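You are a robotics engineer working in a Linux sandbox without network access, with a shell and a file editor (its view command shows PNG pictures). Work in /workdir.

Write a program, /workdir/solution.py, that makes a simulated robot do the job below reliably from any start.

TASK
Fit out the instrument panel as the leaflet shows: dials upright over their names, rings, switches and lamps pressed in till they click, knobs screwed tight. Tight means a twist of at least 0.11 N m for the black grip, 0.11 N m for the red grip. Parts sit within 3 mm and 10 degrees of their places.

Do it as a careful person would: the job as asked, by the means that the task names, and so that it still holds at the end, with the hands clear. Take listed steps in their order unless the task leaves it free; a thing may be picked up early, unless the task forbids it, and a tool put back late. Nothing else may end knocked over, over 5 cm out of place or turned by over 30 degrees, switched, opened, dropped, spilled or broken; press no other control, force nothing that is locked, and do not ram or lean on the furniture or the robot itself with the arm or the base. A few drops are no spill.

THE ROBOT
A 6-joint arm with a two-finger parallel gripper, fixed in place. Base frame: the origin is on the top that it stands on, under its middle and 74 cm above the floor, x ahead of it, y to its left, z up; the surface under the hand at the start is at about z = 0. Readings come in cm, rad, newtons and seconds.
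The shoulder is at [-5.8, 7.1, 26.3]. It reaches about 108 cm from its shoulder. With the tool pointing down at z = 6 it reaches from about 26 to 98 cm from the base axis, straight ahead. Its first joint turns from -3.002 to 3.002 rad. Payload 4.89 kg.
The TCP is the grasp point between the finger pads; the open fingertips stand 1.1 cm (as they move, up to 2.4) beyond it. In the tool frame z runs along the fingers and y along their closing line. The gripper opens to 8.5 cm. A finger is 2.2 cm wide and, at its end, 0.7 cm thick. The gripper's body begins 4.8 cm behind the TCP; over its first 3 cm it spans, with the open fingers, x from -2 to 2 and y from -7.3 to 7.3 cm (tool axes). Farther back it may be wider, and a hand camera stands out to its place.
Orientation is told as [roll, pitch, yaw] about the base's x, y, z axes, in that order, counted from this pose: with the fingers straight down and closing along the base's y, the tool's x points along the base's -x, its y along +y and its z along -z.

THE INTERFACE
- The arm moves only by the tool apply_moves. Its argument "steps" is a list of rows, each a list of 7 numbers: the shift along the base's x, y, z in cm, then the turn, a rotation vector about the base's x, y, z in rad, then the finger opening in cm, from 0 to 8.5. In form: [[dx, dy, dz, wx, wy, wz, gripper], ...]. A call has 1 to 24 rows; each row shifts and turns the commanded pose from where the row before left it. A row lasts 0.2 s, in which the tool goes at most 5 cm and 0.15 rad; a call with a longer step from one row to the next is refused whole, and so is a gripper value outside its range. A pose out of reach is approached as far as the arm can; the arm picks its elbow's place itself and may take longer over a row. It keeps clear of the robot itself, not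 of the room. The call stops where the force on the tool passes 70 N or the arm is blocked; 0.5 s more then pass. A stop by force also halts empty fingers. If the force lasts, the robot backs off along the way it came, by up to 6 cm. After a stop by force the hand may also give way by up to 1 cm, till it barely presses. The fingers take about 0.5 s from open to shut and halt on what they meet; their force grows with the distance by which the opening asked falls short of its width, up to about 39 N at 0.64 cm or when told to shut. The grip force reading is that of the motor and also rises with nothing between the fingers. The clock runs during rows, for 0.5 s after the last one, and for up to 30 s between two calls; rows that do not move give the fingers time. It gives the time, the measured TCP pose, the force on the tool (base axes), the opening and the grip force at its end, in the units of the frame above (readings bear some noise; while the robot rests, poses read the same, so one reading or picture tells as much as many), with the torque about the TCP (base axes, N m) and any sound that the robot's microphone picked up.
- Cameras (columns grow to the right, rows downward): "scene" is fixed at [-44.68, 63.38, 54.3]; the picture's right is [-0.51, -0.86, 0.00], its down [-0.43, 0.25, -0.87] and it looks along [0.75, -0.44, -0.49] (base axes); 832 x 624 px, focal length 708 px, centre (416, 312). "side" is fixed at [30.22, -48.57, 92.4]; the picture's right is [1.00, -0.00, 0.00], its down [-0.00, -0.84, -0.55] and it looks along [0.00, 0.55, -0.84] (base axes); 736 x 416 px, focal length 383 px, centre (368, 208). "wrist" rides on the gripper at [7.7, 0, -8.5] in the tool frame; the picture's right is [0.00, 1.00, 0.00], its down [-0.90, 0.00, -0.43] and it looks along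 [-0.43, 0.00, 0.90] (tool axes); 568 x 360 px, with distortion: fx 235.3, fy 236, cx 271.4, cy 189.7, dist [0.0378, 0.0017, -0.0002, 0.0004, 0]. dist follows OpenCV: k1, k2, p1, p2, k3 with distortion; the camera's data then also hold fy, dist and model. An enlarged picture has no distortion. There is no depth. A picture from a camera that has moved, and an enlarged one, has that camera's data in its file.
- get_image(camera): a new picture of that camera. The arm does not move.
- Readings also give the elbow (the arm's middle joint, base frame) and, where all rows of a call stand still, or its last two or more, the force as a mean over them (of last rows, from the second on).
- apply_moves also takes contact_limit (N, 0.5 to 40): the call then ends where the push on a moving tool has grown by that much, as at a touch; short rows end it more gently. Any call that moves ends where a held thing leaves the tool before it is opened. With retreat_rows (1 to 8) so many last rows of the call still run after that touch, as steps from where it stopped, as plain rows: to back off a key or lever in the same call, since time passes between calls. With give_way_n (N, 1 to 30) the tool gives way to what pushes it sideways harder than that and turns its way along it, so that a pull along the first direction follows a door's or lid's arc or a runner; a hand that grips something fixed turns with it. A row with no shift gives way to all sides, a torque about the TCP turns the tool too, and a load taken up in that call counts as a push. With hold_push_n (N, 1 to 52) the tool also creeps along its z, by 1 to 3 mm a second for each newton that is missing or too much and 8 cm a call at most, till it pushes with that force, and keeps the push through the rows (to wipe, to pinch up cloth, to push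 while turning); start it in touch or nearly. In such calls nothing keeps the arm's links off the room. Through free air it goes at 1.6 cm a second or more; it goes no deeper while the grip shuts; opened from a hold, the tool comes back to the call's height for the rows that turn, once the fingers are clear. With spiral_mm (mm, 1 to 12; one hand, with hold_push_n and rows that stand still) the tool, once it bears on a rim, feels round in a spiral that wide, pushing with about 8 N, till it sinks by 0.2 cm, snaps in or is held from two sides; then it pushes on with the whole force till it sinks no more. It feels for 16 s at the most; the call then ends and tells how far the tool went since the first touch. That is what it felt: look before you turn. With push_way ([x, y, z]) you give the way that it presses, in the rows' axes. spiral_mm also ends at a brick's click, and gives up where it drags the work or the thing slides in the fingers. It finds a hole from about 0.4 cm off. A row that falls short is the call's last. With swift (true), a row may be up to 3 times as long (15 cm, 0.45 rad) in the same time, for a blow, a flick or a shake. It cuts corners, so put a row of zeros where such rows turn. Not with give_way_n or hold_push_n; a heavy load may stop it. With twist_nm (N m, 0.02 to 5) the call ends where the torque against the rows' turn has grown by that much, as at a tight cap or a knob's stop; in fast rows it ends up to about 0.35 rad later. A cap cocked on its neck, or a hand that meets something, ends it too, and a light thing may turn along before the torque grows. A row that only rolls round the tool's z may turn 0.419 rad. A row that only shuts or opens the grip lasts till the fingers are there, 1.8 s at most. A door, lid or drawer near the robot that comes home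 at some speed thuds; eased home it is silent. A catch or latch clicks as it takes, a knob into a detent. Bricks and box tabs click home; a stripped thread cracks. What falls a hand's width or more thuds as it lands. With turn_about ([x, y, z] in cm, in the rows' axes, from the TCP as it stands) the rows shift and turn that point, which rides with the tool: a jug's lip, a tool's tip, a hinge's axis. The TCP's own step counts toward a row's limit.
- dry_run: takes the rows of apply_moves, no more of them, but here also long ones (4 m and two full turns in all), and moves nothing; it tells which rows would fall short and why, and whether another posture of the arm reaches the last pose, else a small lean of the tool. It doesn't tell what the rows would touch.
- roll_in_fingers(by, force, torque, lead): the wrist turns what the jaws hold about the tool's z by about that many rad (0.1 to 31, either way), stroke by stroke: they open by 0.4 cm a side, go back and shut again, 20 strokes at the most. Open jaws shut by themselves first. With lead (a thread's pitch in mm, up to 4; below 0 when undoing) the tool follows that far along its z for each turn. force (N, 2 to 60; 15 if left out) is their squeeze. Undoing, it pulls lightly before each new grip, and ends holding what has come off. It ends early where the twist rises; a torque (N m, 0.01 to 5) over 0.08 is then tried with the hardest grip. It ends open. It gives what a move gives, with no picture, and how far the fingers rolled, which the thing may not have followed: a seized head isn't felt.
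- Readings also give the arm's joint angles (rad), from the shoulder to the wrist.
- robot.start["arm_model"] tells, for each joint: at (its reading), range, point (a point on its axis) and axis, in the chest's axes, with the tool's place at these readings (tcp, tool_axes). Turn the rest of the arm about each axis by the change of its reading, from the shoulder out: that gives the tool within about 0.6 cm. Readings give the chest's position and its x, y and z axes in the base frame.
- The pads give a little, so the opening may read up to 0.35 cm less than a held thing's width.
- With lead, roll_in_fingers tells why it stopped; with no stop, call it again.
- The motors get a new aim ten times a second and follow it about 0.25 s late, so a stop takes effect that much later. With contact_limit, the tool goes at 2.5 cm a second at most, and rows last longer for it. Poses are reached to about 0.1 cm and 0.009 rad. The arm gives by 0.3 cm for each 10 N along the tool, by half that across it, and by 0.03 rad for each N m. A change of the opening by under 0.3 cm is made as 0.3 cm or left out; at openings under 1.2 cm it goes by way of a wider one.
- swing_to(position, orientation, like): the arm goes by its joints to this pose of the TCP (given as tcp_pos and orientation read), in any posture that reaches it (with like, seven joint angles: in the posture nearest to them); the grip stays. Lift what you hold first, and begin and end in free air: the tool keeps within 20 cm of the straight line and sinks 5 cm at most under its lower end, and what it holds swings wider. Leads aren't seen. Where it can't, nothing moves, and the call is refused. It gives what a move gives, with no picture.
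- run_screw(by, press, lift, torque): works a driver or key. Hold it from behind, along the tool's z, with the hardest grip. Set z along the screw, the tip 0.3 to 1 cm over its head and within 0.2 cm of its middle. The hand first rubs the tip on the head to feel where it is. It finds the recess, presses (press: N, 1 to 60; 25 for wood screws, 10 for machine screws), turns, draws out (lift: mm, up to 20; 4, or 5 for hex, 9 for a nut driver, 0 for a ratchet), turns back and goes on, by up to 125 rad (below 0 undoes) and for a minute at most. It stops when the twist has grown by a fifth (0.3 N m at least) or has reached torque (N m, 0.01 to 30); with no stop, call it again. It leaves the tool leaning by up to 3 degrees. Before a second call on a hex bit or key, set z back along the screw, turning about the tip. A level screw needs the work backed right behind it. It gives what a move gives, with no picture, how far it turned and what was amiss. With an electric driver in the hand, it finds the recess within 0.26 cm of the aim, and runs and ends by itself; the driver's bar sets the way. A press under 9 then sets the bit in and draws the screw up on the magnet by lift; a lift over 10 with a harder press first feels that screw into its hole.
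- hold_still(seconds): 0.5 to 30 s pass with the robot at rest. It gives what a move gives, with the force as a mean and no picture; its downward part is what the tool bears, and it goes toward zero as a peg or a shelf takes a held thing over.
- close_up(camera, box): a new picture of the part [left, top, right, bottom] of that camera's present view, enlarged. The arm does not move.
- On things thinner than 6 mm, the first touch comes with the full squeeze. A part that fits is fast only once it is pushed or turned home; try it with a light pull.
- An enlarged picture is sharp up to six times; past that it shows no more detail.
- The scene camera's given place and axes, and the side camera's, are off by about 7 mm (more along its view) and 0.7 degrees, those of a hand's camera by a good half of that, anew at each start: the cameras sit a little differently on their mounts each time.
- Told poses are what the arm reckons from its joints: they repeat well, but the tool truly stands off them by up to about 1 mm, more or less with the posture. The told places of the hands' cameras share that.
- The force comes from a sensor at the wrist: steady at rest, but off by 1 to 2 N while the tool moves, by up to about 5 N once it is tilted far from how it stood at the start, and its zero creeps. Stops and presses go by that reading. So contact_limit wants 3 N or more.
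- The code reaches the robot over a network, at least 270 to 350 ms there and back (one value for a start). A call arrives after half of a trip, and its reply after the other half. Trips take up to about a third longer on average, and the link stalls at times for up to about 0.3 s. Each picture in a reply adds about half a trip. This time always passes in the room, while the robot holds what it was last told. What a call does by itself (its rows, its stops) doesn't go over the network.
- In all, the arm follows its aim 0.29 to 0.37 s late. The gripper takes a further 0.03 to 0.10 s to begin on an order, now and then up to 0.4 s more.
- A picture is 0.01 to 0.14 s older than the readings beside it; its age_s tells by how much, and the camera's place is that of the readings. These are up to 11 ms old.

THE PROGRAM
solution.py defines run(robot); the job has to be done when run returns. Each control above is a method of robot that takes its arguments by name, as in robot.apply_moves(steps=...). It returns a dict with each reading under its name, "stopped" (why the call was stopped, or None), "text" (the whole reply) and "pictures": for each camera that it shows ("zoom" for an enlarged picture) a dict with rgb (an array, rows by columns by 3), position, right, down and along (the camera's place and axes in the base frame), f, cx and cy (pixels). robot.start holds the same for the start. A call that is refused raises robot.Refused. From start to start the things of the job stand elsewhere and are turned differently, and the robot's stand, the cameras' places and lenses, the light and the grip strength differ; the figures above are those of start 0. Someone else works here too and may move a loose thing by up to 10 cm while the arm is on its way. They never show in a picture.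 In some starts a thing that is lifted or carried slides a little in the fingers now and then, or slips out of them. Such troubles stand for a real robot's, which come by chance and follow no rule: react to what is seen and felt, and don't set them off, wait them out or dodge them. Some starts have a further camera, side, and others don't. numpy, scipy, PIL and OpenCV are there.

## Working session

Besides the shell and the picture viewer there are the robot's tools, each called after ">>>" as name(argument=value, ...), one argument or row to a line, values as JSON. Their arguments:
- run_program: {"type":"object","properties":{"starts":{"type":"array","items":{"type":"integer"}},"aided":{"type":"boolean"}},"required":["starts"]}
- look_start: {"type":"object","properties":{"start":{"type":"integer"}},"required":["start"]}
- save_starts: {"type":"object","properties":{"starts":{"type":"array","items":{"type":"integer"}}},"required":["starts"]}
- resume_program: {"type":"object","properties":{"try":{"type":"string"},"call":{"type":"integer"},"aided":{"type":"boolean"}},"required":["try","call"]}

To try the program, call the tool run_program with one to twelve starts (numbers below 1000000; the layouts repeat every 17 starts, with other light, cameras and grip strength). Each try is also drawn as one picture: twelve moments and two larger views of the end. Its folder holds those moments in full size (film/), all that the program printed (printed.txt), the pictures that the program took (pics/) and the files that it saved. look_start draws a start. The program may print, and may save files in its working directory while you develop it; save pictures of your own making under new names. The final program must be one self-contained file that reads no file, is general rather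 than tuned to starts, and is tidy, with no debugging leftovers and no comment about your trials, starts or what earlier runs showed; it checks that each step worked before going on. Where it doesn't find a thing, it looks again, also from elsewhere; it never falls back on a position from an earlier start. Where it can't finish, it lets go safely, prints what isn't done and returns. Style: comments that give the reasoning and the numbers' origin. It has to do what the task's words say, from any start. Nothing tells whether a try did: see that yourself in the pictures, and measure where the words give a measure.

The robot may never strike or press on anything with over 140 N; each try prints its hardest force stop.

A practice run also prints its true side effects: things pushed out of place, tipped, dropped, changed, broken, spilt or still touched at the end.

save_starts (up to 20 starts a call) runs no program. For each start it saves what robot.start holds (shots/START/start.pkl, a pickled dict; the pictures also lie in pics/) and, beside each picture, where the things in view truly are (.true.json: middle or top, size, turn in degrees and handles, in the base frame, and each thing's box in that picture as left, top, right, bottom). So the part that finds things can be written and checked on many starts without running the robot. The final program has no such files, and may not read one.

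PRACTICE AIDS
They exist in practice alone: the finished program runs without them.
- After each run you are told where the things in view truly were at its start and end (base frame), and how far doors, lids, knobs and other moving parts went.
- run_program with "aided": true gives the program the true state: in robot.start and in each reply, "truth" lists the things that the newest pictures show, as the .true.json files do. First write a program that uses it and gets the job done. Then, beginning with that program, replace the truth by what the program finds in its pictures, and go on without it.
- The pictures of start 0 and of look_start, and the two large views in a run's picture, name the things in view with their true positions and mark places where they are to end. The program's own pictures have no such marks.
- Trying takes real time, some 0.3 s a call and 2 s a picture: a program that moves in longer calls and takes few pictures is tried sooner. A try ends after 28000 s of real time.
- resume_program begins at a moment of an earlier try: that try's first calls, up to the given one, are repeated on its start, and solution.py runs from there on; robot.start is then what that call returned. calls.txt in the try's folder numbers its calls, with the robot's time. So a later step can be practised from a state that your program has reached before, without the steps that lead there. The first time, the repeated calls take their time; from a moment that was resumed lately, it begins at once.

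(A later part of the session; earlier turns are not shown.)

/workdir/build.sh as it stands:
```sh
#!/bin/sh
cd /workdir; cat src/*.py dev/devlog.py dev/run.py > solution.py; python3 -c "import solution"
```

```bash
cd /workdir; sed -n 290,560p src/60_fitter.py
```

```text
        """Takes a push off the tool, down to about 3 N, so that nothing jumps when the jaws open."""
        if self.arm.force[2] > 4:
            self.arm.go(self.arm.pose.shifted([0, 0, 0.03 * (self.arm.force[2] - 3)]))

    def caught(self):
        """Whether the held part is held from both sides.  A move of 3 mm to either side meets with
        over 9 N in all in a seat, and with 4 N of friction at most on a rim."""
        arm = self.arm
        pose, pushes = arm.pose, []
        for side in (1, -1):
            arm.go(pose.shifted(0.3 * side * pose.R[:, 1]), step=CREEP, rest=2)
            pushes.append(-side * arm.force @ pose.R[:, 1])
        arm.go(pose)
        return sum(pushes) > 7

    def insert(self, way):
        """Lowers the held part from the top of a way into a seat.  If it stops high, a push takes it over
        a chamfer; else it is on the rim, where a spiral finds the hole, or it has slid down in the
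        fingers and is in all the same."""
        arm, how, home = self.arm, HANDLING[self.held.kind], way.pose.p[2]
        hover = way.pose.at(home + how.entry + HOVER)
        arm.heard = ""
        arm.settle(hover)
        inside = self.touch_down(home - 0.6)
        for search in ({}, {"spiral_mm": 5}):
            if inside and arm.p[2] > home + HOME and self.holds(self.held):
                arm.rows(arm.still(5), hold_push_n=10, push_way=[0, 0, -1], **search)
        self.ease()
        if self.clicked():      # a part that snaps home may leave the fingers with that
            return
        if inside and np.linalg.norm(arm.p - way.pose.p) > HOME:
            overlap = SHAPES[self.held.kind][:, 2].max() - how.tips     # it cannot have slid further than this
            inside = arm.p[2] - home < overlap + 0.25 and self.caught()
        if not inside or not self.holds(self.held):
            self.rise(hover.p[2])
            raise Trouble("it did not go into its seat")

    def lay(self, way, part):
        """Comes down a way till the held part rests, and leaves it there as `part`.  One that had fallen
        may settle any way up."""
        self.arm.go(way.back[0], way.pose.shifted([0, 0, -0.6]), step=CREEP, contact_limit=5, rest=0)
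        if self.arm.p[2] < way.pose.p[2] + HOVER:
            if self.held.fallen:
                self.lost = part.name, part.xy
            else:
                self.bench.parts.append(part)
            self.let_go(way.gap)
        self.back_out(way.back)

    def put_on_bench(self):
        """Puts the held part on a free spot that an upright hand comes down to in either posture."""
        part, grasp = self.held, self.taken.pose
        solids = self.bench.obstacles()
        spots = self.bench.panel.to_base(level_grid((0, -8), (46, 14), 2.0).reshape(-1, 2))
        room = np.min([solid.distance(at_height(spots, 1.0)) for solid in solids], axis=0) - part.radius
        costs = np.linalg.norm(spots - self.arm.p[:2], axis=1) + 10 * np.maximum(5 - room, 0)
        gaps = [part.width + 1.0]
        handy = (spot for spot in spots[np.argsort(costs)]
                 if all(self.kin.allows(Pose(at_height(spot, z), self.kin.bearing(spot) + 1.2), posture, 0.1) is not None
                        for posture in (USUAL, FLIPPED) for z in (2.0, 15.0)))
        for spot in islice(handy, 12):
            way = self.go_above(way for turn in ALL_ROUND[::2]
                                for way in self.ways(carried(grasp, part, spot, turn), gaps, solids, OVER_ALL + 0.3))
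            if way is not None:
                self.lay(way, Part(part.name, spot, part.angle + way.pose.heading - grasp.heading, part.score))
            if self.held is None:
                return

    def put_back(self):
        """Puts the held part back where it was taken from."""
        part, way = self.held, self.taken
        if not self.mover.reach(way.back[-1], way.posture):
            return
        if part.fallen or (part.kind not in ON_RACKS and not part.z):
            return self.lay(way, part)
        self.arm.go(way.back[0])
        self.insert(way)
        self.let_go(way.gap)
        if part.z:
            self.astray = part
        else:
            self.bench.parts.append(part)
        self.back_out(way.back)

    def put_away(self):
        """Frees the hand.  A part with a stem stands only in its rack."""
        if not self.holds(self.held):
            self.lost = self.held.name, self.arm.p[:2]
            self.let_go(self.arm.width)
        if self.held is not None and self.held.kind not in ON_RACKS:
            self.put_on_bench()
        if self.held is not None:
            self.put_back()
        if self.held is not None:
            raise Trouble("there is no place to set it down")

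    # --- Fitting -------------------------------------------------------------------------------

    def clicked(self):
        return re.search(r"heard:.*(snap|click)", self.arm.heard) is not None

    def press(self, part):
        """Presses a seated part from above, harder and harder, till it clicks."""
        arm = self.arm
        gap, aside, top = PRESSES[part.kind]
        # A toggle's head leaves room beside its lever only along its long side.
        headings = part.angle + np.array([0, np.pi]) if part.kind == "toggle" else arm.pose.heading + ALL_ROUND
        poses = [Pose(at_height(part.xy + side * aside * unit(heading + np.pi / 2), top + tip_reach(gap)), heading)
                 for heading in headings for side in ((1, -1) if aside else (0,))]
        # The arm gives outwards under load, which a single finger bears best if it is the inner one.
        way = self.go_above((way._replace(cost=way.cost - 0.4 * self.kin.radius(pose.p)) for pose in poses
                             for way in self.ways(pose, [gap], self.around_seat(part.xy), 3.5)), gap)
        if way is None:
            raise Trouble("there is no way to press it")
        if abs(arm.width - gap) > 0.3:
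            arm.jaws(gap)
        arm.settle(way.pose.shifted([0, 0, 1.2]))
        # Unclicked, a part stands up to 0.25 cm high; whatever is met much sooner is not to be forced.
        if self.touch_down(way.pose.p[2] - 0.4) and arm.p[2] < way.pose.p[2] + 0.8:
            for force in (24, 37, 50):      # push fits take 45 N at the most
                if not self.clicked():
                    arm.rows(arm.still(6), hold_push_n=force)
        self.rise(way.back[-1].p[2])
        if not self.clicked():
            raise Trouble("it did not click")

    def roll(self, by, torque=0.22):
        """Turns a knob along its thread (M6, pitch 1 mm), up to twice the twist that the task asks
        for.  Returns how far, and why it stopped."""
        reply = self.arm.call("roll_in_fingers", by=by, force=15, torque=torque, lead=1.0 if by > 0 else -1.0)
        self.arm.resync()
        self.arm.gap = 0.0 if "still held" in reply["text"] else self.arm.width
        rolled = re.search(r"fingers rolled: ([-\d.]+)", reply["text"])
        return abs(float(rolled.group(1))) if rolled else 0.0, "".join(re.findall(r"stopped:.*", reply["text"]))

    def screw(self, way):
        """Turns a knob down its stud.  The stud has six turns of thread; a knob that is tight before
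        four is cross-threaded, and is taken off again."""
        arm, rolled, why = self.arm, 0.0, ""
        slid = arm.p[2] - way.pose.p[2]
        if abs(slid) > HOME:    # after one turn the jaws are open, and can take the knob at its proper depth
            rolled, why = self.roll(2 * np.pi)
            arm.go(arm.pose.shifted([0, 0, -slid]), step=CREEP, contact_limit=5)
        while not why and rolled < 60:
            more, why = self.roll(24)
            rolled += max(more, 1.0)
        tight = "rose to the torque" in why and rolled > 25
        if tight or "still held" not in self.roll(-31, 0.3)[1]:
            self.let_go(way.gap)
        self.rise(way.back[-1].p[2] + 1.0)
        if not tight:
            raise Trouble("it did not get tight")

    def seen_in_seat(self, part):
        """Looks at a part in its seat; in glare or shade also from other sides, and takes the best look."""
        looks = [self.close_look(part)]
        for turn in (0.0, 1.6, -1.6):
            if looks[-1].score < SURE[part.kind] and self.bench.go_over_panel(self.bench.panel.from_base(part.xy), 13, turn):
                looks.append(self.close_look(part))
        best = max(looks, key=lambda seen: seen.score)
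        return best if best.score > 0.7 * SURE[part.kind] else None

    def inspect(self, part):
        """A part that has been let go must be within half the turn allowed."""
        self.astray = self.seen_in_seat(part)
        if self.astray is None:
            self.lost = part.name, part.xy
            raise Trouble("it is not to be seen in its seat")
        if askew(self.astray, part, 5):
            raise Trouble("it sits askew")

    def check_dial(self, seat):
        """A ring that rubs on its way down may turn the dial.  Then it comes off again, and the dial's
        step is taken up anew."""
        dial = min(self.bench.fitted, key=lambda part: np.linalg.norm(part.xy - seat))
        seen = self.seen_in_seat(dial)
        if seen is not None and askew(seen, dial, 7):
            self.retake(seat)
            if self.held is not None:
                self.put_away()
            self.astray = seen
            self.bench.fitted.remove(dial)
            self.bench.left.insert(0, (dial.name, self.bench.left[0][1]))
            raise Trouble("it turned its dial")

    def retake(self, seat):
        """Grips the part that was let go in its seat, if it is still there."""
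        way = self.go_to_pick([self.astray], seat)
        if way is None:
            raise Trouble("there is no way to take it out again")
        if not self.grip(self.astray, way.pose, way):
            self.astray, self.lost = None, (self.astray.name, seat)

    def bring(self, name, seat):
        """Gets a part of this name over its seat, and returns the way down."""
        for _ in range(6):
            if self.held is None and self.astray is not None:
                self.retake(seat)
            if self.held is None and self.lost is not None:
                self.recover(seat)
            if self.held is None:
                self.pick(name, seat)
            if self.held.name == name:
                way = self.go_above(way for way in self.ways_to_seat(self.held, self.taken.pose, seat)
                                    if way.posture == self.arm.posture or self.held.kind in ON_RACKS)
                if way is not None and self.holds(self.held):
                    return way
            self.put_away()
        raise Trouble("its seat is out of reach")

    def fit(self, name, seat):
        way = self.bring(name, seat)
        part = Part(name, seat, self.bench.panel.angle, self.held.score, HANDLING[self.held.kind].rise)
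        self.insert(way)
        if part.kind == "knob":
            self.screw(way)
        else:
            self.astray = part
            self.let_go(way.gap)
            self.rise(OVER_ALL + 1.5)
            if part.kind not in PRESSES:
                self.inspect(part)
            elif not self.clicked():
                if part.kind == "ring":
                    self.check_dial(seat)
                self.press(part)
        self.astray, self.tried = None, []
        self.bench.fitted.append(part)

    def work(self):
        """Does the steps in their order, with four tries for each.  After a trouble the part is gripped
        anew, which also mends a grip gone askew."""
        troubles = []
        while self.bench.left:
            name, seat = step = self.bench.left[0]
            try:
                self.fit(name, self.bench.panel.to_base(seat))
                self.bench.left.pop(0)
            except Trouble:
                troubles.append(step)
                if troubles.count(step) == 4:
                    raise
                if self.held is not None:
                    with suppress(Trouble):
                        self.put_away()

    def withdraw(self):
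        """Ends with an empty hand, well over the panel."""
        with suppress(Trouble):
            if self.held is not None:
                self.put_away()
        with suppress(Trouble):
            if self.held is not None:
                height = self.arm.p[2]
                self.arm.go(self.arm.pose.at(0.0), step=FEEL, contact_limit=5)
                self.let_go(self.arm.width + 1.0)
                self.rise(height)
            if self.bench.panel is not None:
                self.bench.go_over_panel((0, 0), 20, 0.0)
```

```bash
cd /workdir; cat dev/devlog.py dev/run.py dev/exp13.py dev/odd.sh; ls runs | tail -8; ls runs/034* | head -40
```

```text
import pickle, sys, time
LOG=[]; OUT=[]
_print=print
def say(*a):
    OUT.append(' '.join(str(x) for x in a))
def print(*a):
    say(*a); _print(*a)
_call=Arm.call
def call(self,name,**k):
    r=_call(self,name,**k)
    o={a:b for a,b in k.items() if a not in ('steps','position','orientation','like')}
    f=sys._getframe(1); st=[]
    while f and len(st)<2:
        if f.f_code.co_name not in ('rows','go','call','<genexpr>','<lambda>'): st.append(f.f_code.co_name)
        f=f.f_back
    say('#%d'%CALLS[0],name[:5],'/'.join(st),'t',r['time_s'],'p',self.p.round(2).tolist(),'o',r['orientation'],'F',r.get('mean force',r['contact_force']),'T',r['ft_torque'],'gap',r['finger_gap'],r['gripper_force'],o or '')
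    std=('time_s','tcp_pos','orientation','contact_force','ft_torque','finger_gap','gripper_force','joint','elbow','chest','mean force','stops so far')
    for l in r['text'].split('\n'):
        if not l.startswith(std): say('    >>',l.replace("; the commanded pose now lies on the row's line, as far along as the tool got",''))
    return r
Arm.call=call
CALLS=[0]
_look=Arm.look
def look(self,around=None,tag=None):
    truth={}
    for n in ('get_image','close_up'):
        pass
    v=_look(self,around)
    tag=tag or sys._getframe(1).f_code.co_name
    LOG.append(dict(pic=list(LAST[0]['pictures'].values())[0],err=None,c=v.c,R=v.R,q=v.joints,errors=self.errors.copy(),tool_p=v.tool_p,tool_R=v.tool_R,gap=v.gap,truth=LAST[0].get('truth'),tag=tag,t=LAST[0].get('time_s')))
    say('   [pic %d %s]'%(len(LOG)-1,tag))
    return v
Arm.look=look
LAST=[{}]; EXTRA={}
class Spy:
    def __init__(s,r): s._r=r; s.start=r.start; s.Refused=r.Refused
    def __getattr__(s,n):
        f=getattr(s._r,n)
        def g(**k):
            CALLS[0]+=1; r=f(**k); LAST[0]=r; return r
        return g
def save():
    pickle.dump(LOG,open('log.pkl','wb')); pickle.dump(EXTRA,open('extra.pkl','wb')); open('trace.txt','w').write('\n'.join(OUT)+'\n')
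def scene_zoom(arm,P,half,tag='',cam='scene'):
    v=View(arm.robot.start['pictures'][cam]); uv=v.project(P); h=half*v.f[0]/np.linalg.norm(P-v.c)
    b=np.clip([uv[0]-h*1.33,uv[1]-h,uv[0]+h*1.33,uv[1]+h],0,[*v.size,*v.size])
    try: r=arm.robot.close_up(camera=cam,box=[int(x) for x in b])
    except arm.robot.Refused as e: say('no zoom',e); return
    LOG.append(dict(pic=r['pictures']['zoom'],tag='scene '+tag,tool_p=arm.p,tool_R=arm.R,err=None,truth=r.get('truth')))
    say('   [pic %d scene %s]'%(len(LOG)-1,tag))


import builtins
SHORT=[]
def print(*a): say('==',*a); SHORT.append(' '.join(str(x) for x in a)); builtins.print(*a)
def note(*a):
    t=' '.join(str(x) for x in a)
    if not SHORT or SHORT[-1]!=t: say('==',t); SHORT.append(t)
def spy(cls,name,before=None,after=None):
    f=getattr(cls,name)
    def g(self,*a,**k):
        if before: before(self,*a,**k)
        try: r=f(self,*a,**k)
        except Trouble as e:
            note('  !!',name,e); raise
        if after: after(self,r,*a,**k)
        return r
    setattr(cls,name,g)
def _panel(s,r):
    EXTRA['panel']=(s.panel.origin,s.panel.angle); EXTRA['white']=s.white; note('panel',s.panel.origin.round(2),'%.2f'%np.degrees(s.panel.angle),s.arm.errors[:3].round(2),(s.arm.errors[3:]*1000).round(1))
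spy(Bench,'find_panel',after=_panel)
spy(Bench,'search',after=lambda s,r,n,near=None: (len(n)>1 or not r) and note('  search',len(n),r,len(s.parts)))
spy(Fitter,'fit',before=lambda s,n,seat: note(n,s.arm.reading['time_s'],s.arm.posture,'#%d'%CALLS[0]))
spy(Bench,'forget_around',before=lambda s,xy: note('  !! no way',xy.round(1)))
spy(Fitter,'close_look',after=lambda s,r,p: note('  seen' if not p.z else '  check',r.name,(r.xy-p.xy).round(2),'%.1f'%np.degrees(wrap(r.angle-p.angle)),'%.2f'%r.score))
spy(Fitter,'grip',after=lambda s,r,part,pose,way: (not r or pose.lean or way.posture<0) and note('  grip',r,'lean',pose.lean,'posture',way.posture,'gap',s.arm.width))
spy(Fitter,'put_back',before=lambda s: note('  put back'))
spy(Fitter,'insert',after=lambda s,r,way: note('  in %.2f'%(s.arm.p[2]-way.pose.p[2]),(s.arm.p-way.pose.p)[:2].round(2),'spiral'*('in row 3' in s.arm.heard and 'two sides' in s.arm.heard),'click'*s.clicked()))
spy(Fitter,'check_dial')
spy(Fitter,'caught',after=lambda s,r: note('  caught',r))
spy(Fitter,'put_away',before=lambda s: note('  put away',s.arm.width))
spy(Fitter,'press',after=lambda s,r,p: note('  pressed',PUSH[0]))
spy(Fitter,'roll',after=lambda s,r,by,t=0: note('  rolled',r,'%.2f'%s.arm.p[2]))
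spy(Mover,'swing',after=lambda s,r: note('  swing',r,'loaded'*len(s.load[:1])))
PUSH=[0]
def _rows(s,rows,**k):
    if 'hold_push_n' in k: PUSH[0]=k['hold_push_n']
    if 'push_way' in k: note('  %s from z %.2f'%('spiral' if 'spiral_mm' in k else 'shove',s.p[2]))
spy(Arm,'rows',before=_rows)
def _end(s,r): s.arm.look(at_height(s.bench.panel.to_base(PANEL_OUTLINE),PANEL_TOP))
spy(Fitter,'withdraw',after=_end)
_run=run
def run(robot):
    try: _run(Spy(robot))
    finally:
        save(); open('short.txt','w').write('\n'.join(SHORT)+'\n')
_ff=fit_fallen
def fit_fallen(views,name,white,places,solids,known):
    p=_ff(views,name,white,places,solids,known); n=len(LOG); ids=list(range(n-len(views),n))
    T=[t for i in ids for t in (LOG[i]['truth'] or []) if t['name']==name and np.linalg.norm(np.array(t['centre'])-p.middle)<3]
    note('  fallen',name,ids[0],len(views),len(places),p.middle.round(1),'tilt %.0f score %.2f'%(np.degrees(p.tilt),p.score),'true',T and (T[0]['centre'],T[0]['tilt']))
    EXTRA.setdefault('fits',[]).append(dict(name=name,ids=ids,places=places,solids=[(x.normals,x.offsets) for x in solids],known=[(k.name,k.xy,k.angle,k.z) for k in known],middle=p.middle,R=p.R,score=p.score))
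    return p
spy(Fitter,'recover')

# drops injected into the real flow
DROP=[None]; RNG=np.random.default_rng(0)
def drop_on(arm,route):
    rows=arm.rows_through(route); k=int(np.clip(DROP[0][1]*len(rows),0,len(rows)-1)); w=arm.width+0.6; g=arm.gap
    rows=[list(r) for r in rows[:k+2]]+arm.still(2)
    for r in rows[k:]: r[6]=w
    arm.rows(rows); arm.jaws(g); DROP[0]=None; note('  DROP at',arm.p.round(1))
_follow=Mover.follow
def follow(self,route,gap=None):
    if DROP[0] is not None and DROP[0][0]=='carry' and len(self.load) and route is not None and sys._getframe(1).f_code.co_name=='reach':
        drop_on(self.arm,route); raise Trouble('dropped')
    return _follow(self,route,gap)
Mover.follow=follow
_bo=Fitter.back_out
def back_out(s,path):
    if DROP[0] is not None and DROP[0][0]=='lift' and s.held is not None: drop_on(s.arm,path)
    return _bo(s,path)
Fitter.back_out=back_out
def work(s):
    global RNG
    seed=int(abs(s.bench.panel.origin[0]*1000)); RNG=np.random.default_rng(seed)
    troubles=[]; done=set()
    while s.bench.left:
        name,seat=step=s.bench.left[0]
        if step not in done:
            done.add(step); DROP[0]=(RNG.choice(['carry','carry','lift']),RNG.uniform(0.1,1.0)) if RNG.random()<PROB[name.split()[-1]] else None
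        try:
            s.fit(name,s.bench.panel.to_base(seat)); s.bench.left.pop(0)
        except Trouble:
            troubles.append(step)
            if s.held is not None:
                with suppress(Trouble): s.put_away()
            if troubles.count(step)>=3:
                note('  GAVE UP',name); s.bench.left.pop(0); s.astray=s.lost=None; s.tried=[]
                if s.held is not None: s.let_go(s.arm.width+1)
Fitter.work=work
PROB=dict(gauge=0.3,ring=0.4,toggle=0.5,lens=0.5,knob=0.5,key=0.7)
#!/bin/bash
# unusual events of a batch
for d in /workdir/runs/$1_*; do echo "== $(basename $d)"; 
awk '/^[a-z]/{step=$1" "$2" "$NF} /!!|caught|put away|shove|spiral|grip False|loaded|Stopped|search 1 |search 18 False/{print "   ["step"]"$0} /^  in /{if($2>0.35||$2<-0.15)print "   ["step"]"$0} /^  check/{print "CHK",$0}' $d/short.txt | grep -v CHK | uniq | head -14 | cut -c1-150
grep -h ">>" $d/trace.txt | grep -v "changed by as much\|held thing left\|fingers rolled\|strokes\|twist at the wrist\|heard: snap$\|contact_limit\|grown by\|two sides\|hold_push\|pushes with\|since the first touch" | sed 's/[0-9.]\+/N/g' | cut -c1-170 | sort | uniq -c
done
033_start2
033_start3
033_start5
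033_start7
033_start9
034_start1
034_start13
034_start7
runs/034_start1:
calls.txt
extra.pkl
film
film.png
log.pkl
pics
printed.txt
short.txt
solution.py
trace.txt

runs/034_start13:
calls.txt
extra.pkl
film
film.png
log.pkl
pics
printed.txt
short.txt
solution.py
trace.txt

runs/034_start7:
calls.txt
extra.pkl
film
film.png
log.pkl
pics
printed.txt
short.txt
solution.py
trace.txt
```

```bash
cd /workdir; grep -n "stops so far\|force" runs/034_start7/trace.txt | grep -iv "gripper_force\|contact_limit\|grown by\|pushes with" | cut -c1-250 | uniq | head -20; echo ----; awk '/red knob/{p=1} p' runs/034_start13/short.txt | cut -c1-170| uniq | head -50; cat runs/034_start13/printed.txt | tail -12 | cut -c1-300
```

```text
104:    >> stopped in row 7: the force on the tool changed by as much as was asked
162:    >> stopped in row 3: the force on the tool changed by as much as was asked
195:    >> stopped in row 24: the force on the tool changed by as much as was asked
233:    >> stopped in row 7: the force on the tool changed by as much as was asked
257:    >> stopped in row 7: the force on the tool changed by as much as was asked
281:    >> stopped in row 7: the force on the tool changed by as much as was asked
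339:    >> stopped in row 3: the force on the tool changed by as much as was asked
404:    >> stopped in row 24: the force on the tool changed by as much as was asked
443:    >> stopped in row 8: the force on the tool changed by as much as was asked
499:    >> stopped in row 3: the force on the tool changed by as much as was asked
537:    >> stopped in row 24: the force on the tool changed by as much as was asked
548:    >> stopped in row 11: the force on the tool changed by as much as was asked
572:    >> stopped in row 23: the force on the tool changed by as much as was asked
582:    >> stopped in row 11: the force on the tool changed by as much as was asked
606:    >> stopped in row 23: the force on the tool changed by as much as was asked
615:    >> stopped in row 11: the force on the tool changed by as much as was asked
640:    >> stopped in row 23: the force on the tool changed by as much as was asked
651:    >> stopped in row 11: the force on the tool changed by as much as was asked
683:    >> stopped in row 24: the force on the tool changed by as much as was asked
692:    >> stopped in row 12: the force on the tool changed by as much as was asked
----
red knob 3126.8 1 #1332
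  seen red knob [-0.02  0.  ] 0.0 0.77
  DROP at [43.5 53.9 11.9]
  !! grip it was lost in lifting
  !! fit it was lost in lifting
  put away 1.6
red knob 3156.6 1 #1349
  fallen red knob 248 3 3 [44.3 54.5  1. ] tilt 1 score 0.72 true []
  fallen red knob 251 3 2 [44.3 54.5  1. ] tilt 1 score 0.74 true []
  seen red knob [ 0.06 -0.04] 0.0 0.76
  put away 2.64
  swing True 
  seen red knob [0. 0.] 0.0 0.77
  grip True lean 0.0 posture -1 gap 2.64
  in 0.12 [0.   0.02]  
  rolled (19.722, '') 8.62
  rolled (15.882, '') 8.26
  rolled (1.885, 'stopped: the twist at the wrist rose to the torque asked for') 8.21
starter key 3450.7 -1 #1423
  seen starter key [-0.08  0.  ] -4.0 0.94
  DROP at [ 43.5 -22.   13.8]
  !! grip it was lost in lifting
  !! fit it was lost in lifting
  put away 0.0
starter key 3476.3 -1 #1440
  swing True 
  fallen starter key 261 3 9 [ 43.5 -22.1   3.3] tilt 2 score 0.67 true []
  fallen starter key 264 3 1 [ 43.5 -22.1   3.3] tilt 2 score 0.79 true []
  seen starter key [-0.1   0.04] 3.4 0.87
  in 0.00 [0.05 0.06]  
  check starter key [0.06 0.08] 0.0 0.98
The panel is fitted out.
The panel is fitted out.
```

```bash
cd /workdir; grep -n ">>" runs/034_start7/trace.txt | grep -v "changed by as much\|held thing left\|fingers rolled\|strokes\|twist at the wrist\|heard: snap$\|contact_limit\|grown by\|two sides\|hold_push\|pushes with\|since the first touch" | cut -c1-200 | uniq | head -40
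```

```text
62:    >> heard: thud
1195:    >> heard: thud
1225:    >> stopped in row 3: the force on the tool passed its limit at 78 N (the readings are from after the stop); the commanded pose is now the measured one
```

```bash
cd /workdir; sed -n 1170,1250p runs/034_start7/trace.txt | cut -c1-230
```

```text
#1287 apply g/follow t 2769.0 p [58.93, 2.51, 23.1] o [0.002, 0.0, -2.353] F [-1.1, 0.0, -1.3] T [-0.01, -0.18, -0.03] gap 8.51 0.0 
   [pic 246 look]
#1290 apply g/follow t 2773.9 p [44.85, 2.51, 23.01] o [-0.003, 0.002, -1.566] F [0.2, -0.2, -1.8] T [0.03, 0.01, -0.02] gap 8.51 0.1 
   [pic 247 look]
#1294 apply g/follow t 2779.6 p [53.4, 10.21, 13.52] o [-0.002, 0.0, -2.878] F [-0.5, -0.4, -1.2] T [0.06, -0.09, -0.01] gap 8.51 0.0 
   [pic 248 look]
   [pic 249 close_look]
==   seen red lens [0.91 0.47] 0.0 0.26
==   !! fit it could not be gripped
==   GAVE UP red lens
== green lens 2779.6 1 #1296
#1299 apply g/follow t 2786.0 p [57.17, 4.06, 13.55] o [0.0, 0.001, -1.304] F [-0.4, 0.2, -1.6] T [-0.05, -0.07, -0.03] gap 8.51 0.0 
   [pic 250 look]
   [pic 251 close_look]
==   seen green lens [-0.02  0.12] 0.0 0.79
#1302 apply g/grip t 2789.3 p [57.21, 4.21, 13.54] o [0.0, 0.001, -1.305] F [-0.44, -0.31, -1.34] T [0.03, -0.09, -0.03] gap 3.04 0.2 
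#1303 apply g/grip t 2790.7 p [57.2, 4.21, 7.46] o [-0.002, 0.001, -1.305] F [-0.5, 0.5, -0.6] T [-0.08, -0.08, -0.01] gap 3.04 0.1 
#1304 apply g/grip t 2793.8 p [57.21, 4.22, 5.08] o [0.0, 0.001, -1.305] F [-0.5, -0.2, -1.3] T [0.03, -0.09, -0.01] gap 3.04 0.1 {'contact_limit': 7}
#1305 apply g/settle t 2795.1 p [57.21, 4.22, 5.09] o [0.0, 0.001, -1.305] F [-0.4, -0.14, -1.07] T [0.01, -0.04, -0.01] gap 3.04 0.0 
#1306 apply g/settle t 2796.4 p [57.21, 4.22, 5.09] o [0.0, 0.001, -1.305] F [-0.7, 0.0, -0.9] T [0.0, -0.11, -0.02] gap 3.04 0.0 
#1307 apply g/settle t 2797.8 p [57.29, 4.26, 5.09] o [0.0, 0.001, -1.305] F [-0.4, -0.3, -1.2] T [0.04, -0.08, -0.03] gap 3.04 0.0 
#1308 apply g/jaws t 2799.5 p [57.29, 4.26, 5.09] o [0.0, 0.001, -1.305] F [-0.39, -0.17, -0.7] T [0.01, -0.09, -0.02] gap 1.76 36.0 
#1309 apply g/grip t 2801.4 p [57.27, 4.19, 7.13] o [0.0, 0.001, -1.305] F [-0.1, -0.3, -1.8] T [0.04, -0.04, -0.03] gap 1.76 35.1 
#1310 apply g/back_out t 2803.1 p [57.27, 4.19, 13.6] o [0.0, 0.001, -1.305] F [-0.86, 0.08, -1.3] T [-0.02, -0.09, -0.03] gap 1.72 35.0 
#1313 apply g/drop_on t 2805.9 p [45.58, 8.77, 13.43] o [-0.004, -0.002, -1.04] F [-0.94, -0.08, -1.31] T [0.05, -0.08, -0.02] gap 2.29 0.1 
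    >> heard: thud
#1314 apply g/jaws t 2807.6 p [45.56, 8.77, 13.42] o [-0.004, 0.0, -1.042] F [-0.2, -0.25, -1.2] T [0.04, -0.07, -0.03] gap 0.77 0.0 
==   DROP at [45.6  8.8 13.4]
==   !! fit dropped
==   put away 0.77
#1315 apply g/jaws t 2809.2 p [45.56, 8.77, 13.42] o [-0.004, 0.0, -1.042] F [-0.25, -0.26, -1.16] T [0.08, -0.03, -0.03] gap 0.77 0.1 
== green lens 2809.2 1 #1315
#1317 apply g/follow t 2810.8 p [43.58, 12.18, 14.59] o [-0.002, -0.002, -1.042] F [-0.5, -0.5, -1.7] T [0.08, -0.11, -0.02] gap 8.51 0.0 
   [pic 252 views_round]
#1320 apply g/follow t 2815.9 p [43.56, 5.33, 14.58] o [0.004, -0.002, 1.05] F [-0.6, 0.3, -1.6] T [-0.06, -0.1, -0.02] gap 8.51 0.1 
   [pic 253 views_round]
#1323 apply g/follow t 2819.4 p [41.55, 8.71, 14.54] o [-0.005, 0.0, 0.007] F [0.0, 0.0, -1.4] T [0.01, -0.03, -0.03] gap 8.51 0.0 
   [pic 254 views_round]
==   fallen green lens 252 3 12 [50.2  6.   0.9] tilt 93 score 0.53 true ([51.0, 6.0, 1.0], 95)
#1326 apply g/follow t 2835.7 p [46.19, 5.91, 12.96] o [-0.003, 0.0, 0.007] F [-0.7, 0.5, -1.4] T [-0.08, -0.11, -0.03] gap 8.51 0.0 
   [pic 255 views_round]
#1329 apply g/follow t 2840.8 p [52.31, 2.43, 13.01] o [-0.004, -0.002, 2.096] F [-0.8, 0.0, -1.6] T [-0.01, -0.13, -0.01] gap 8.51 0.2 
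   [pic 256 views_round]
#1332 apply g/follow t 2847.4 p [52.31, 7.73, 12.98] o [-0.002, -0.002, -1.044] F [-0.5, -0.1, -1.4] T [0.0, -0.1, -0.01] gap 8.51 0.0 
#1333 apply g/follow t 2850.1 p [52.33, 9.41, 13.05] o [0.001, -0.002, -2.089] F [-0.5, -0.4, -1.4] T [0.07, -0.11, -0.02] gap 8.51 0.0 
   [pic 257 views_round]
==   fallen green lens 255 3 2 [50.2  6.   0.9] tilt 97 score 0.66 true ([51.0, 6.0, 1.0], 95)
#1337 apply g/follow t 2861.6 p [49.07, 6.07, 12.02] o [-0.009, -0.649, 0.002] F [0.6, 1.5, -1.1] T [-0.17, -0.05, -0.13] gap 8.51 0.0 
#1338 apply g/grip t 2863.5 p [49.07, 6.08, 12.0] o [-0.007, -0.649, 0.0] F [0.57, 1.49, -1.22] T [-0.14, -0.08, -0.11] gap 3.04 0.1 
#1339 apply g/grip t 2869.2 p [49.05, 6.07, 6.5] o [-0.007, -0.649, 0.0] F [0.8, 1.3, -0.8] T [-0.16, -0.01, -0.12] gap 3.04 0.0 {'contact_limit': 7}
#1340 apply g/grip t 2873.3 p [49.03, 6.07, 2.88] o [-0.007, -0.649, 0.0] F [0.3, 1.7, -0.9] T [-0.19, -0.06, -0.14] gap 3.04 0.0 {'contact_limit': 7}
#1341 apply g/settle t 2874.7 p [49.1, 6.02, 2.8] o [-0.007, -0.648, 0.0] F [-2.9, 1.8, 0.6] T [-0.15, 0.02, -0.14] gap 3.04 0.1 
#1342 apply g/settle t 2876.0 p [49.11, 5.99, 2.77] o [-0.007, -0.646, -0.002] F [-2.8, 2.4, 3.7] T [-0.13, 0.4, -0.21] gap 3.04 0.0 
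#1343 apply g/settle t 2877.3 p [49.15, 5.9, 2.82] o [-0.009, -0.646, -0.005] F [-4.8, 4.3, -1.1] T [-0.29, -0.16, -0.4] gap 3.04 0.1 
#1344 apply g/jaws t 2879.2 p [49.03, 5.91, 2.83] o [0.0, -0.625, 0.002] F [-4.99, 2.48, 4.75] T [-0.17, 0.1, -0.11] gap 1.8 40.5 
    >> stopped in row 3: the force on the tool passed its limit at 78 N (the readings are from after the stop); the commanded pose is now the measured one
#1345 apply g/grip t 2881.2 p [49.13, 5.98, 4.74] o [0.002, -0.644, -0.011] F [1.2, 1.2, -1.5] T [-0.14, -0.01, -0.11] gap 1.8 39.7 
#1346 apply g/back_out t 2882.9 p [49.11, 5.9, 12.05] o [0.002, -0.644, -0.009] F [0.78, 1.65, -1.91] T [-0.2, -0.09, -0.16] gap 1.8 40.2 
==   grip True lean -0.65 posture 1 gap 1.8
#1349 apply g/follow t 2888.9 p [32.93, 15.32, 8.98] o [0.005, 1.035, 2.096] F [-0.9, 2.4, -0.6] T [-0.26, -0.14, -0.05] gap 1.67 37.2 
#1350 apply g/settle t 2890.3 p [32.93, 15.31, 8.96] o [0.005, 1.035, 2.096] F [-1.1, 2.3, -0.9] T [-0.27, -0.17, -0.02] gap 1.67 37.5 
#1351 apply g/settle t 2891.6 p [32.93, 15.31, 8.96] o [0.005, 1.035, 2.096] F [-0.8, 2.4, -1.0] T [-0.29, -0.16, -0.06] gap 1.67 37.0 
#1352 apply g/settle t 2893.0 p [32.85, 15.29, 8.98] o [0.005, 1.035, 2.096] F [-1.4, 2.1, -1.0] T [-0.27, -0.19, 0.0] gap 1.67 37.6 
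#1353 apply g/touch_down t 2898.1 p [32.9, 15.18, 6.38] o [0.007, 1.031, 2.098] F [-0.4, 0.8, -2.6] T [-0.21, -0.14, 0.02] gap 1.67 37.3 {'contact_limit': 5}
    >> stopped in row 22: the force on the tool changed by as much as was asked
==   in 0.24 [ 0.02 -0.07]  
#1354 apply g/jaws t 2899.8 p [32.85, 15.28, 6.47] o [0.007, 1.04, 2.098] F [-1.06, 1.97, -1.43] T [-0.33, -0.2, 0.0] gap 2.68 0.1 
#1355 apply g/rise t 2901.1 p [32.8, 15.19, 10.61] o [-0.011, 1.04, 2.084] F [-0.8, 2.8, -1.6] T [-0.39, -0.19, -0.09] gap 2.68 0.1 
#1358 apply g/follow t 2905.0 p [34.76, 13.88, 11.66] o [-0.001, 0.009, 2.088] F [-0.6, 0.5, -2.1] T [-0.07, -0.11, -0.02] gap 1.28 0.2 
#1359 apply g/settle t 2906.3 p [34.73, 13.95, 9.43] o [-0.002, 0.01, 2.089] F [-0.3, 0.0, -1.0] T [-0.02, -0.07, -0.01] gap 1.28 0.1 
#1360 apply g/settle t 2907.7 p [34.86, 13.91, 9.41] o [-0.002, 0.01, 2.088] F [-0.2, 0.1, -1.0] T [-0.02, -0.05, -0.02] gap 1.28 0.0 
#1361 apply g/settle t 2909.0 p [34.73, 13.96, 9.4] o [-0.002, 0.01, 2.089] F [-0.3, 0.0, -1.1] T [-0.01, -0.06, -0.01] gap 1.28 0.0 
#1362 apply g/touch_down t 2912.1 p [34.72, 13.94, 8.3] o [-0.002, 0.01, 2.089] F [-0.6, 0.1, 0.1] T [0.02, -0.07, -0.01] gap 1.28 0.1 {'contact_limit': 5}
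    >> stopped in row 11: the force on the tool changed by as much as was asked
#1363 apply g/press t 2914.2 p [34.77, 13.99, 8.13] o [0.005, 0.007, 2.087] F [-5.59, 2.05, 20.76] T [-0.09, 0.35, -0.06] gap 1.36 2.6 {'hold_push_n': 24}
    >> heard: snap
#1364 apply g/rise t 2915.6 p [34.77, 13.98, 11.48] o [-0.003, 0.007, 2.087] F [-0.9, 0.0, -1.7] T [-0.01, -0.14, -0.02] gap 1.28 0.2 
==   pressed 24
== black knob 2915.6 1 #1364
#1367 apply g/follow t 2920.4 p [65.63, -9.14, 11.77] o [0.0, -0.004, 1.051] F [-0.2, -0.2, -1.8] T [0.01, -0.03, -0.01] gap 8.47 0.2 
   [pic 258 look]
```

```bash
cd /workdir; cp -r src bak/src_034; ./build.sh; grep -c DROP solution.py
```

```text
0
```

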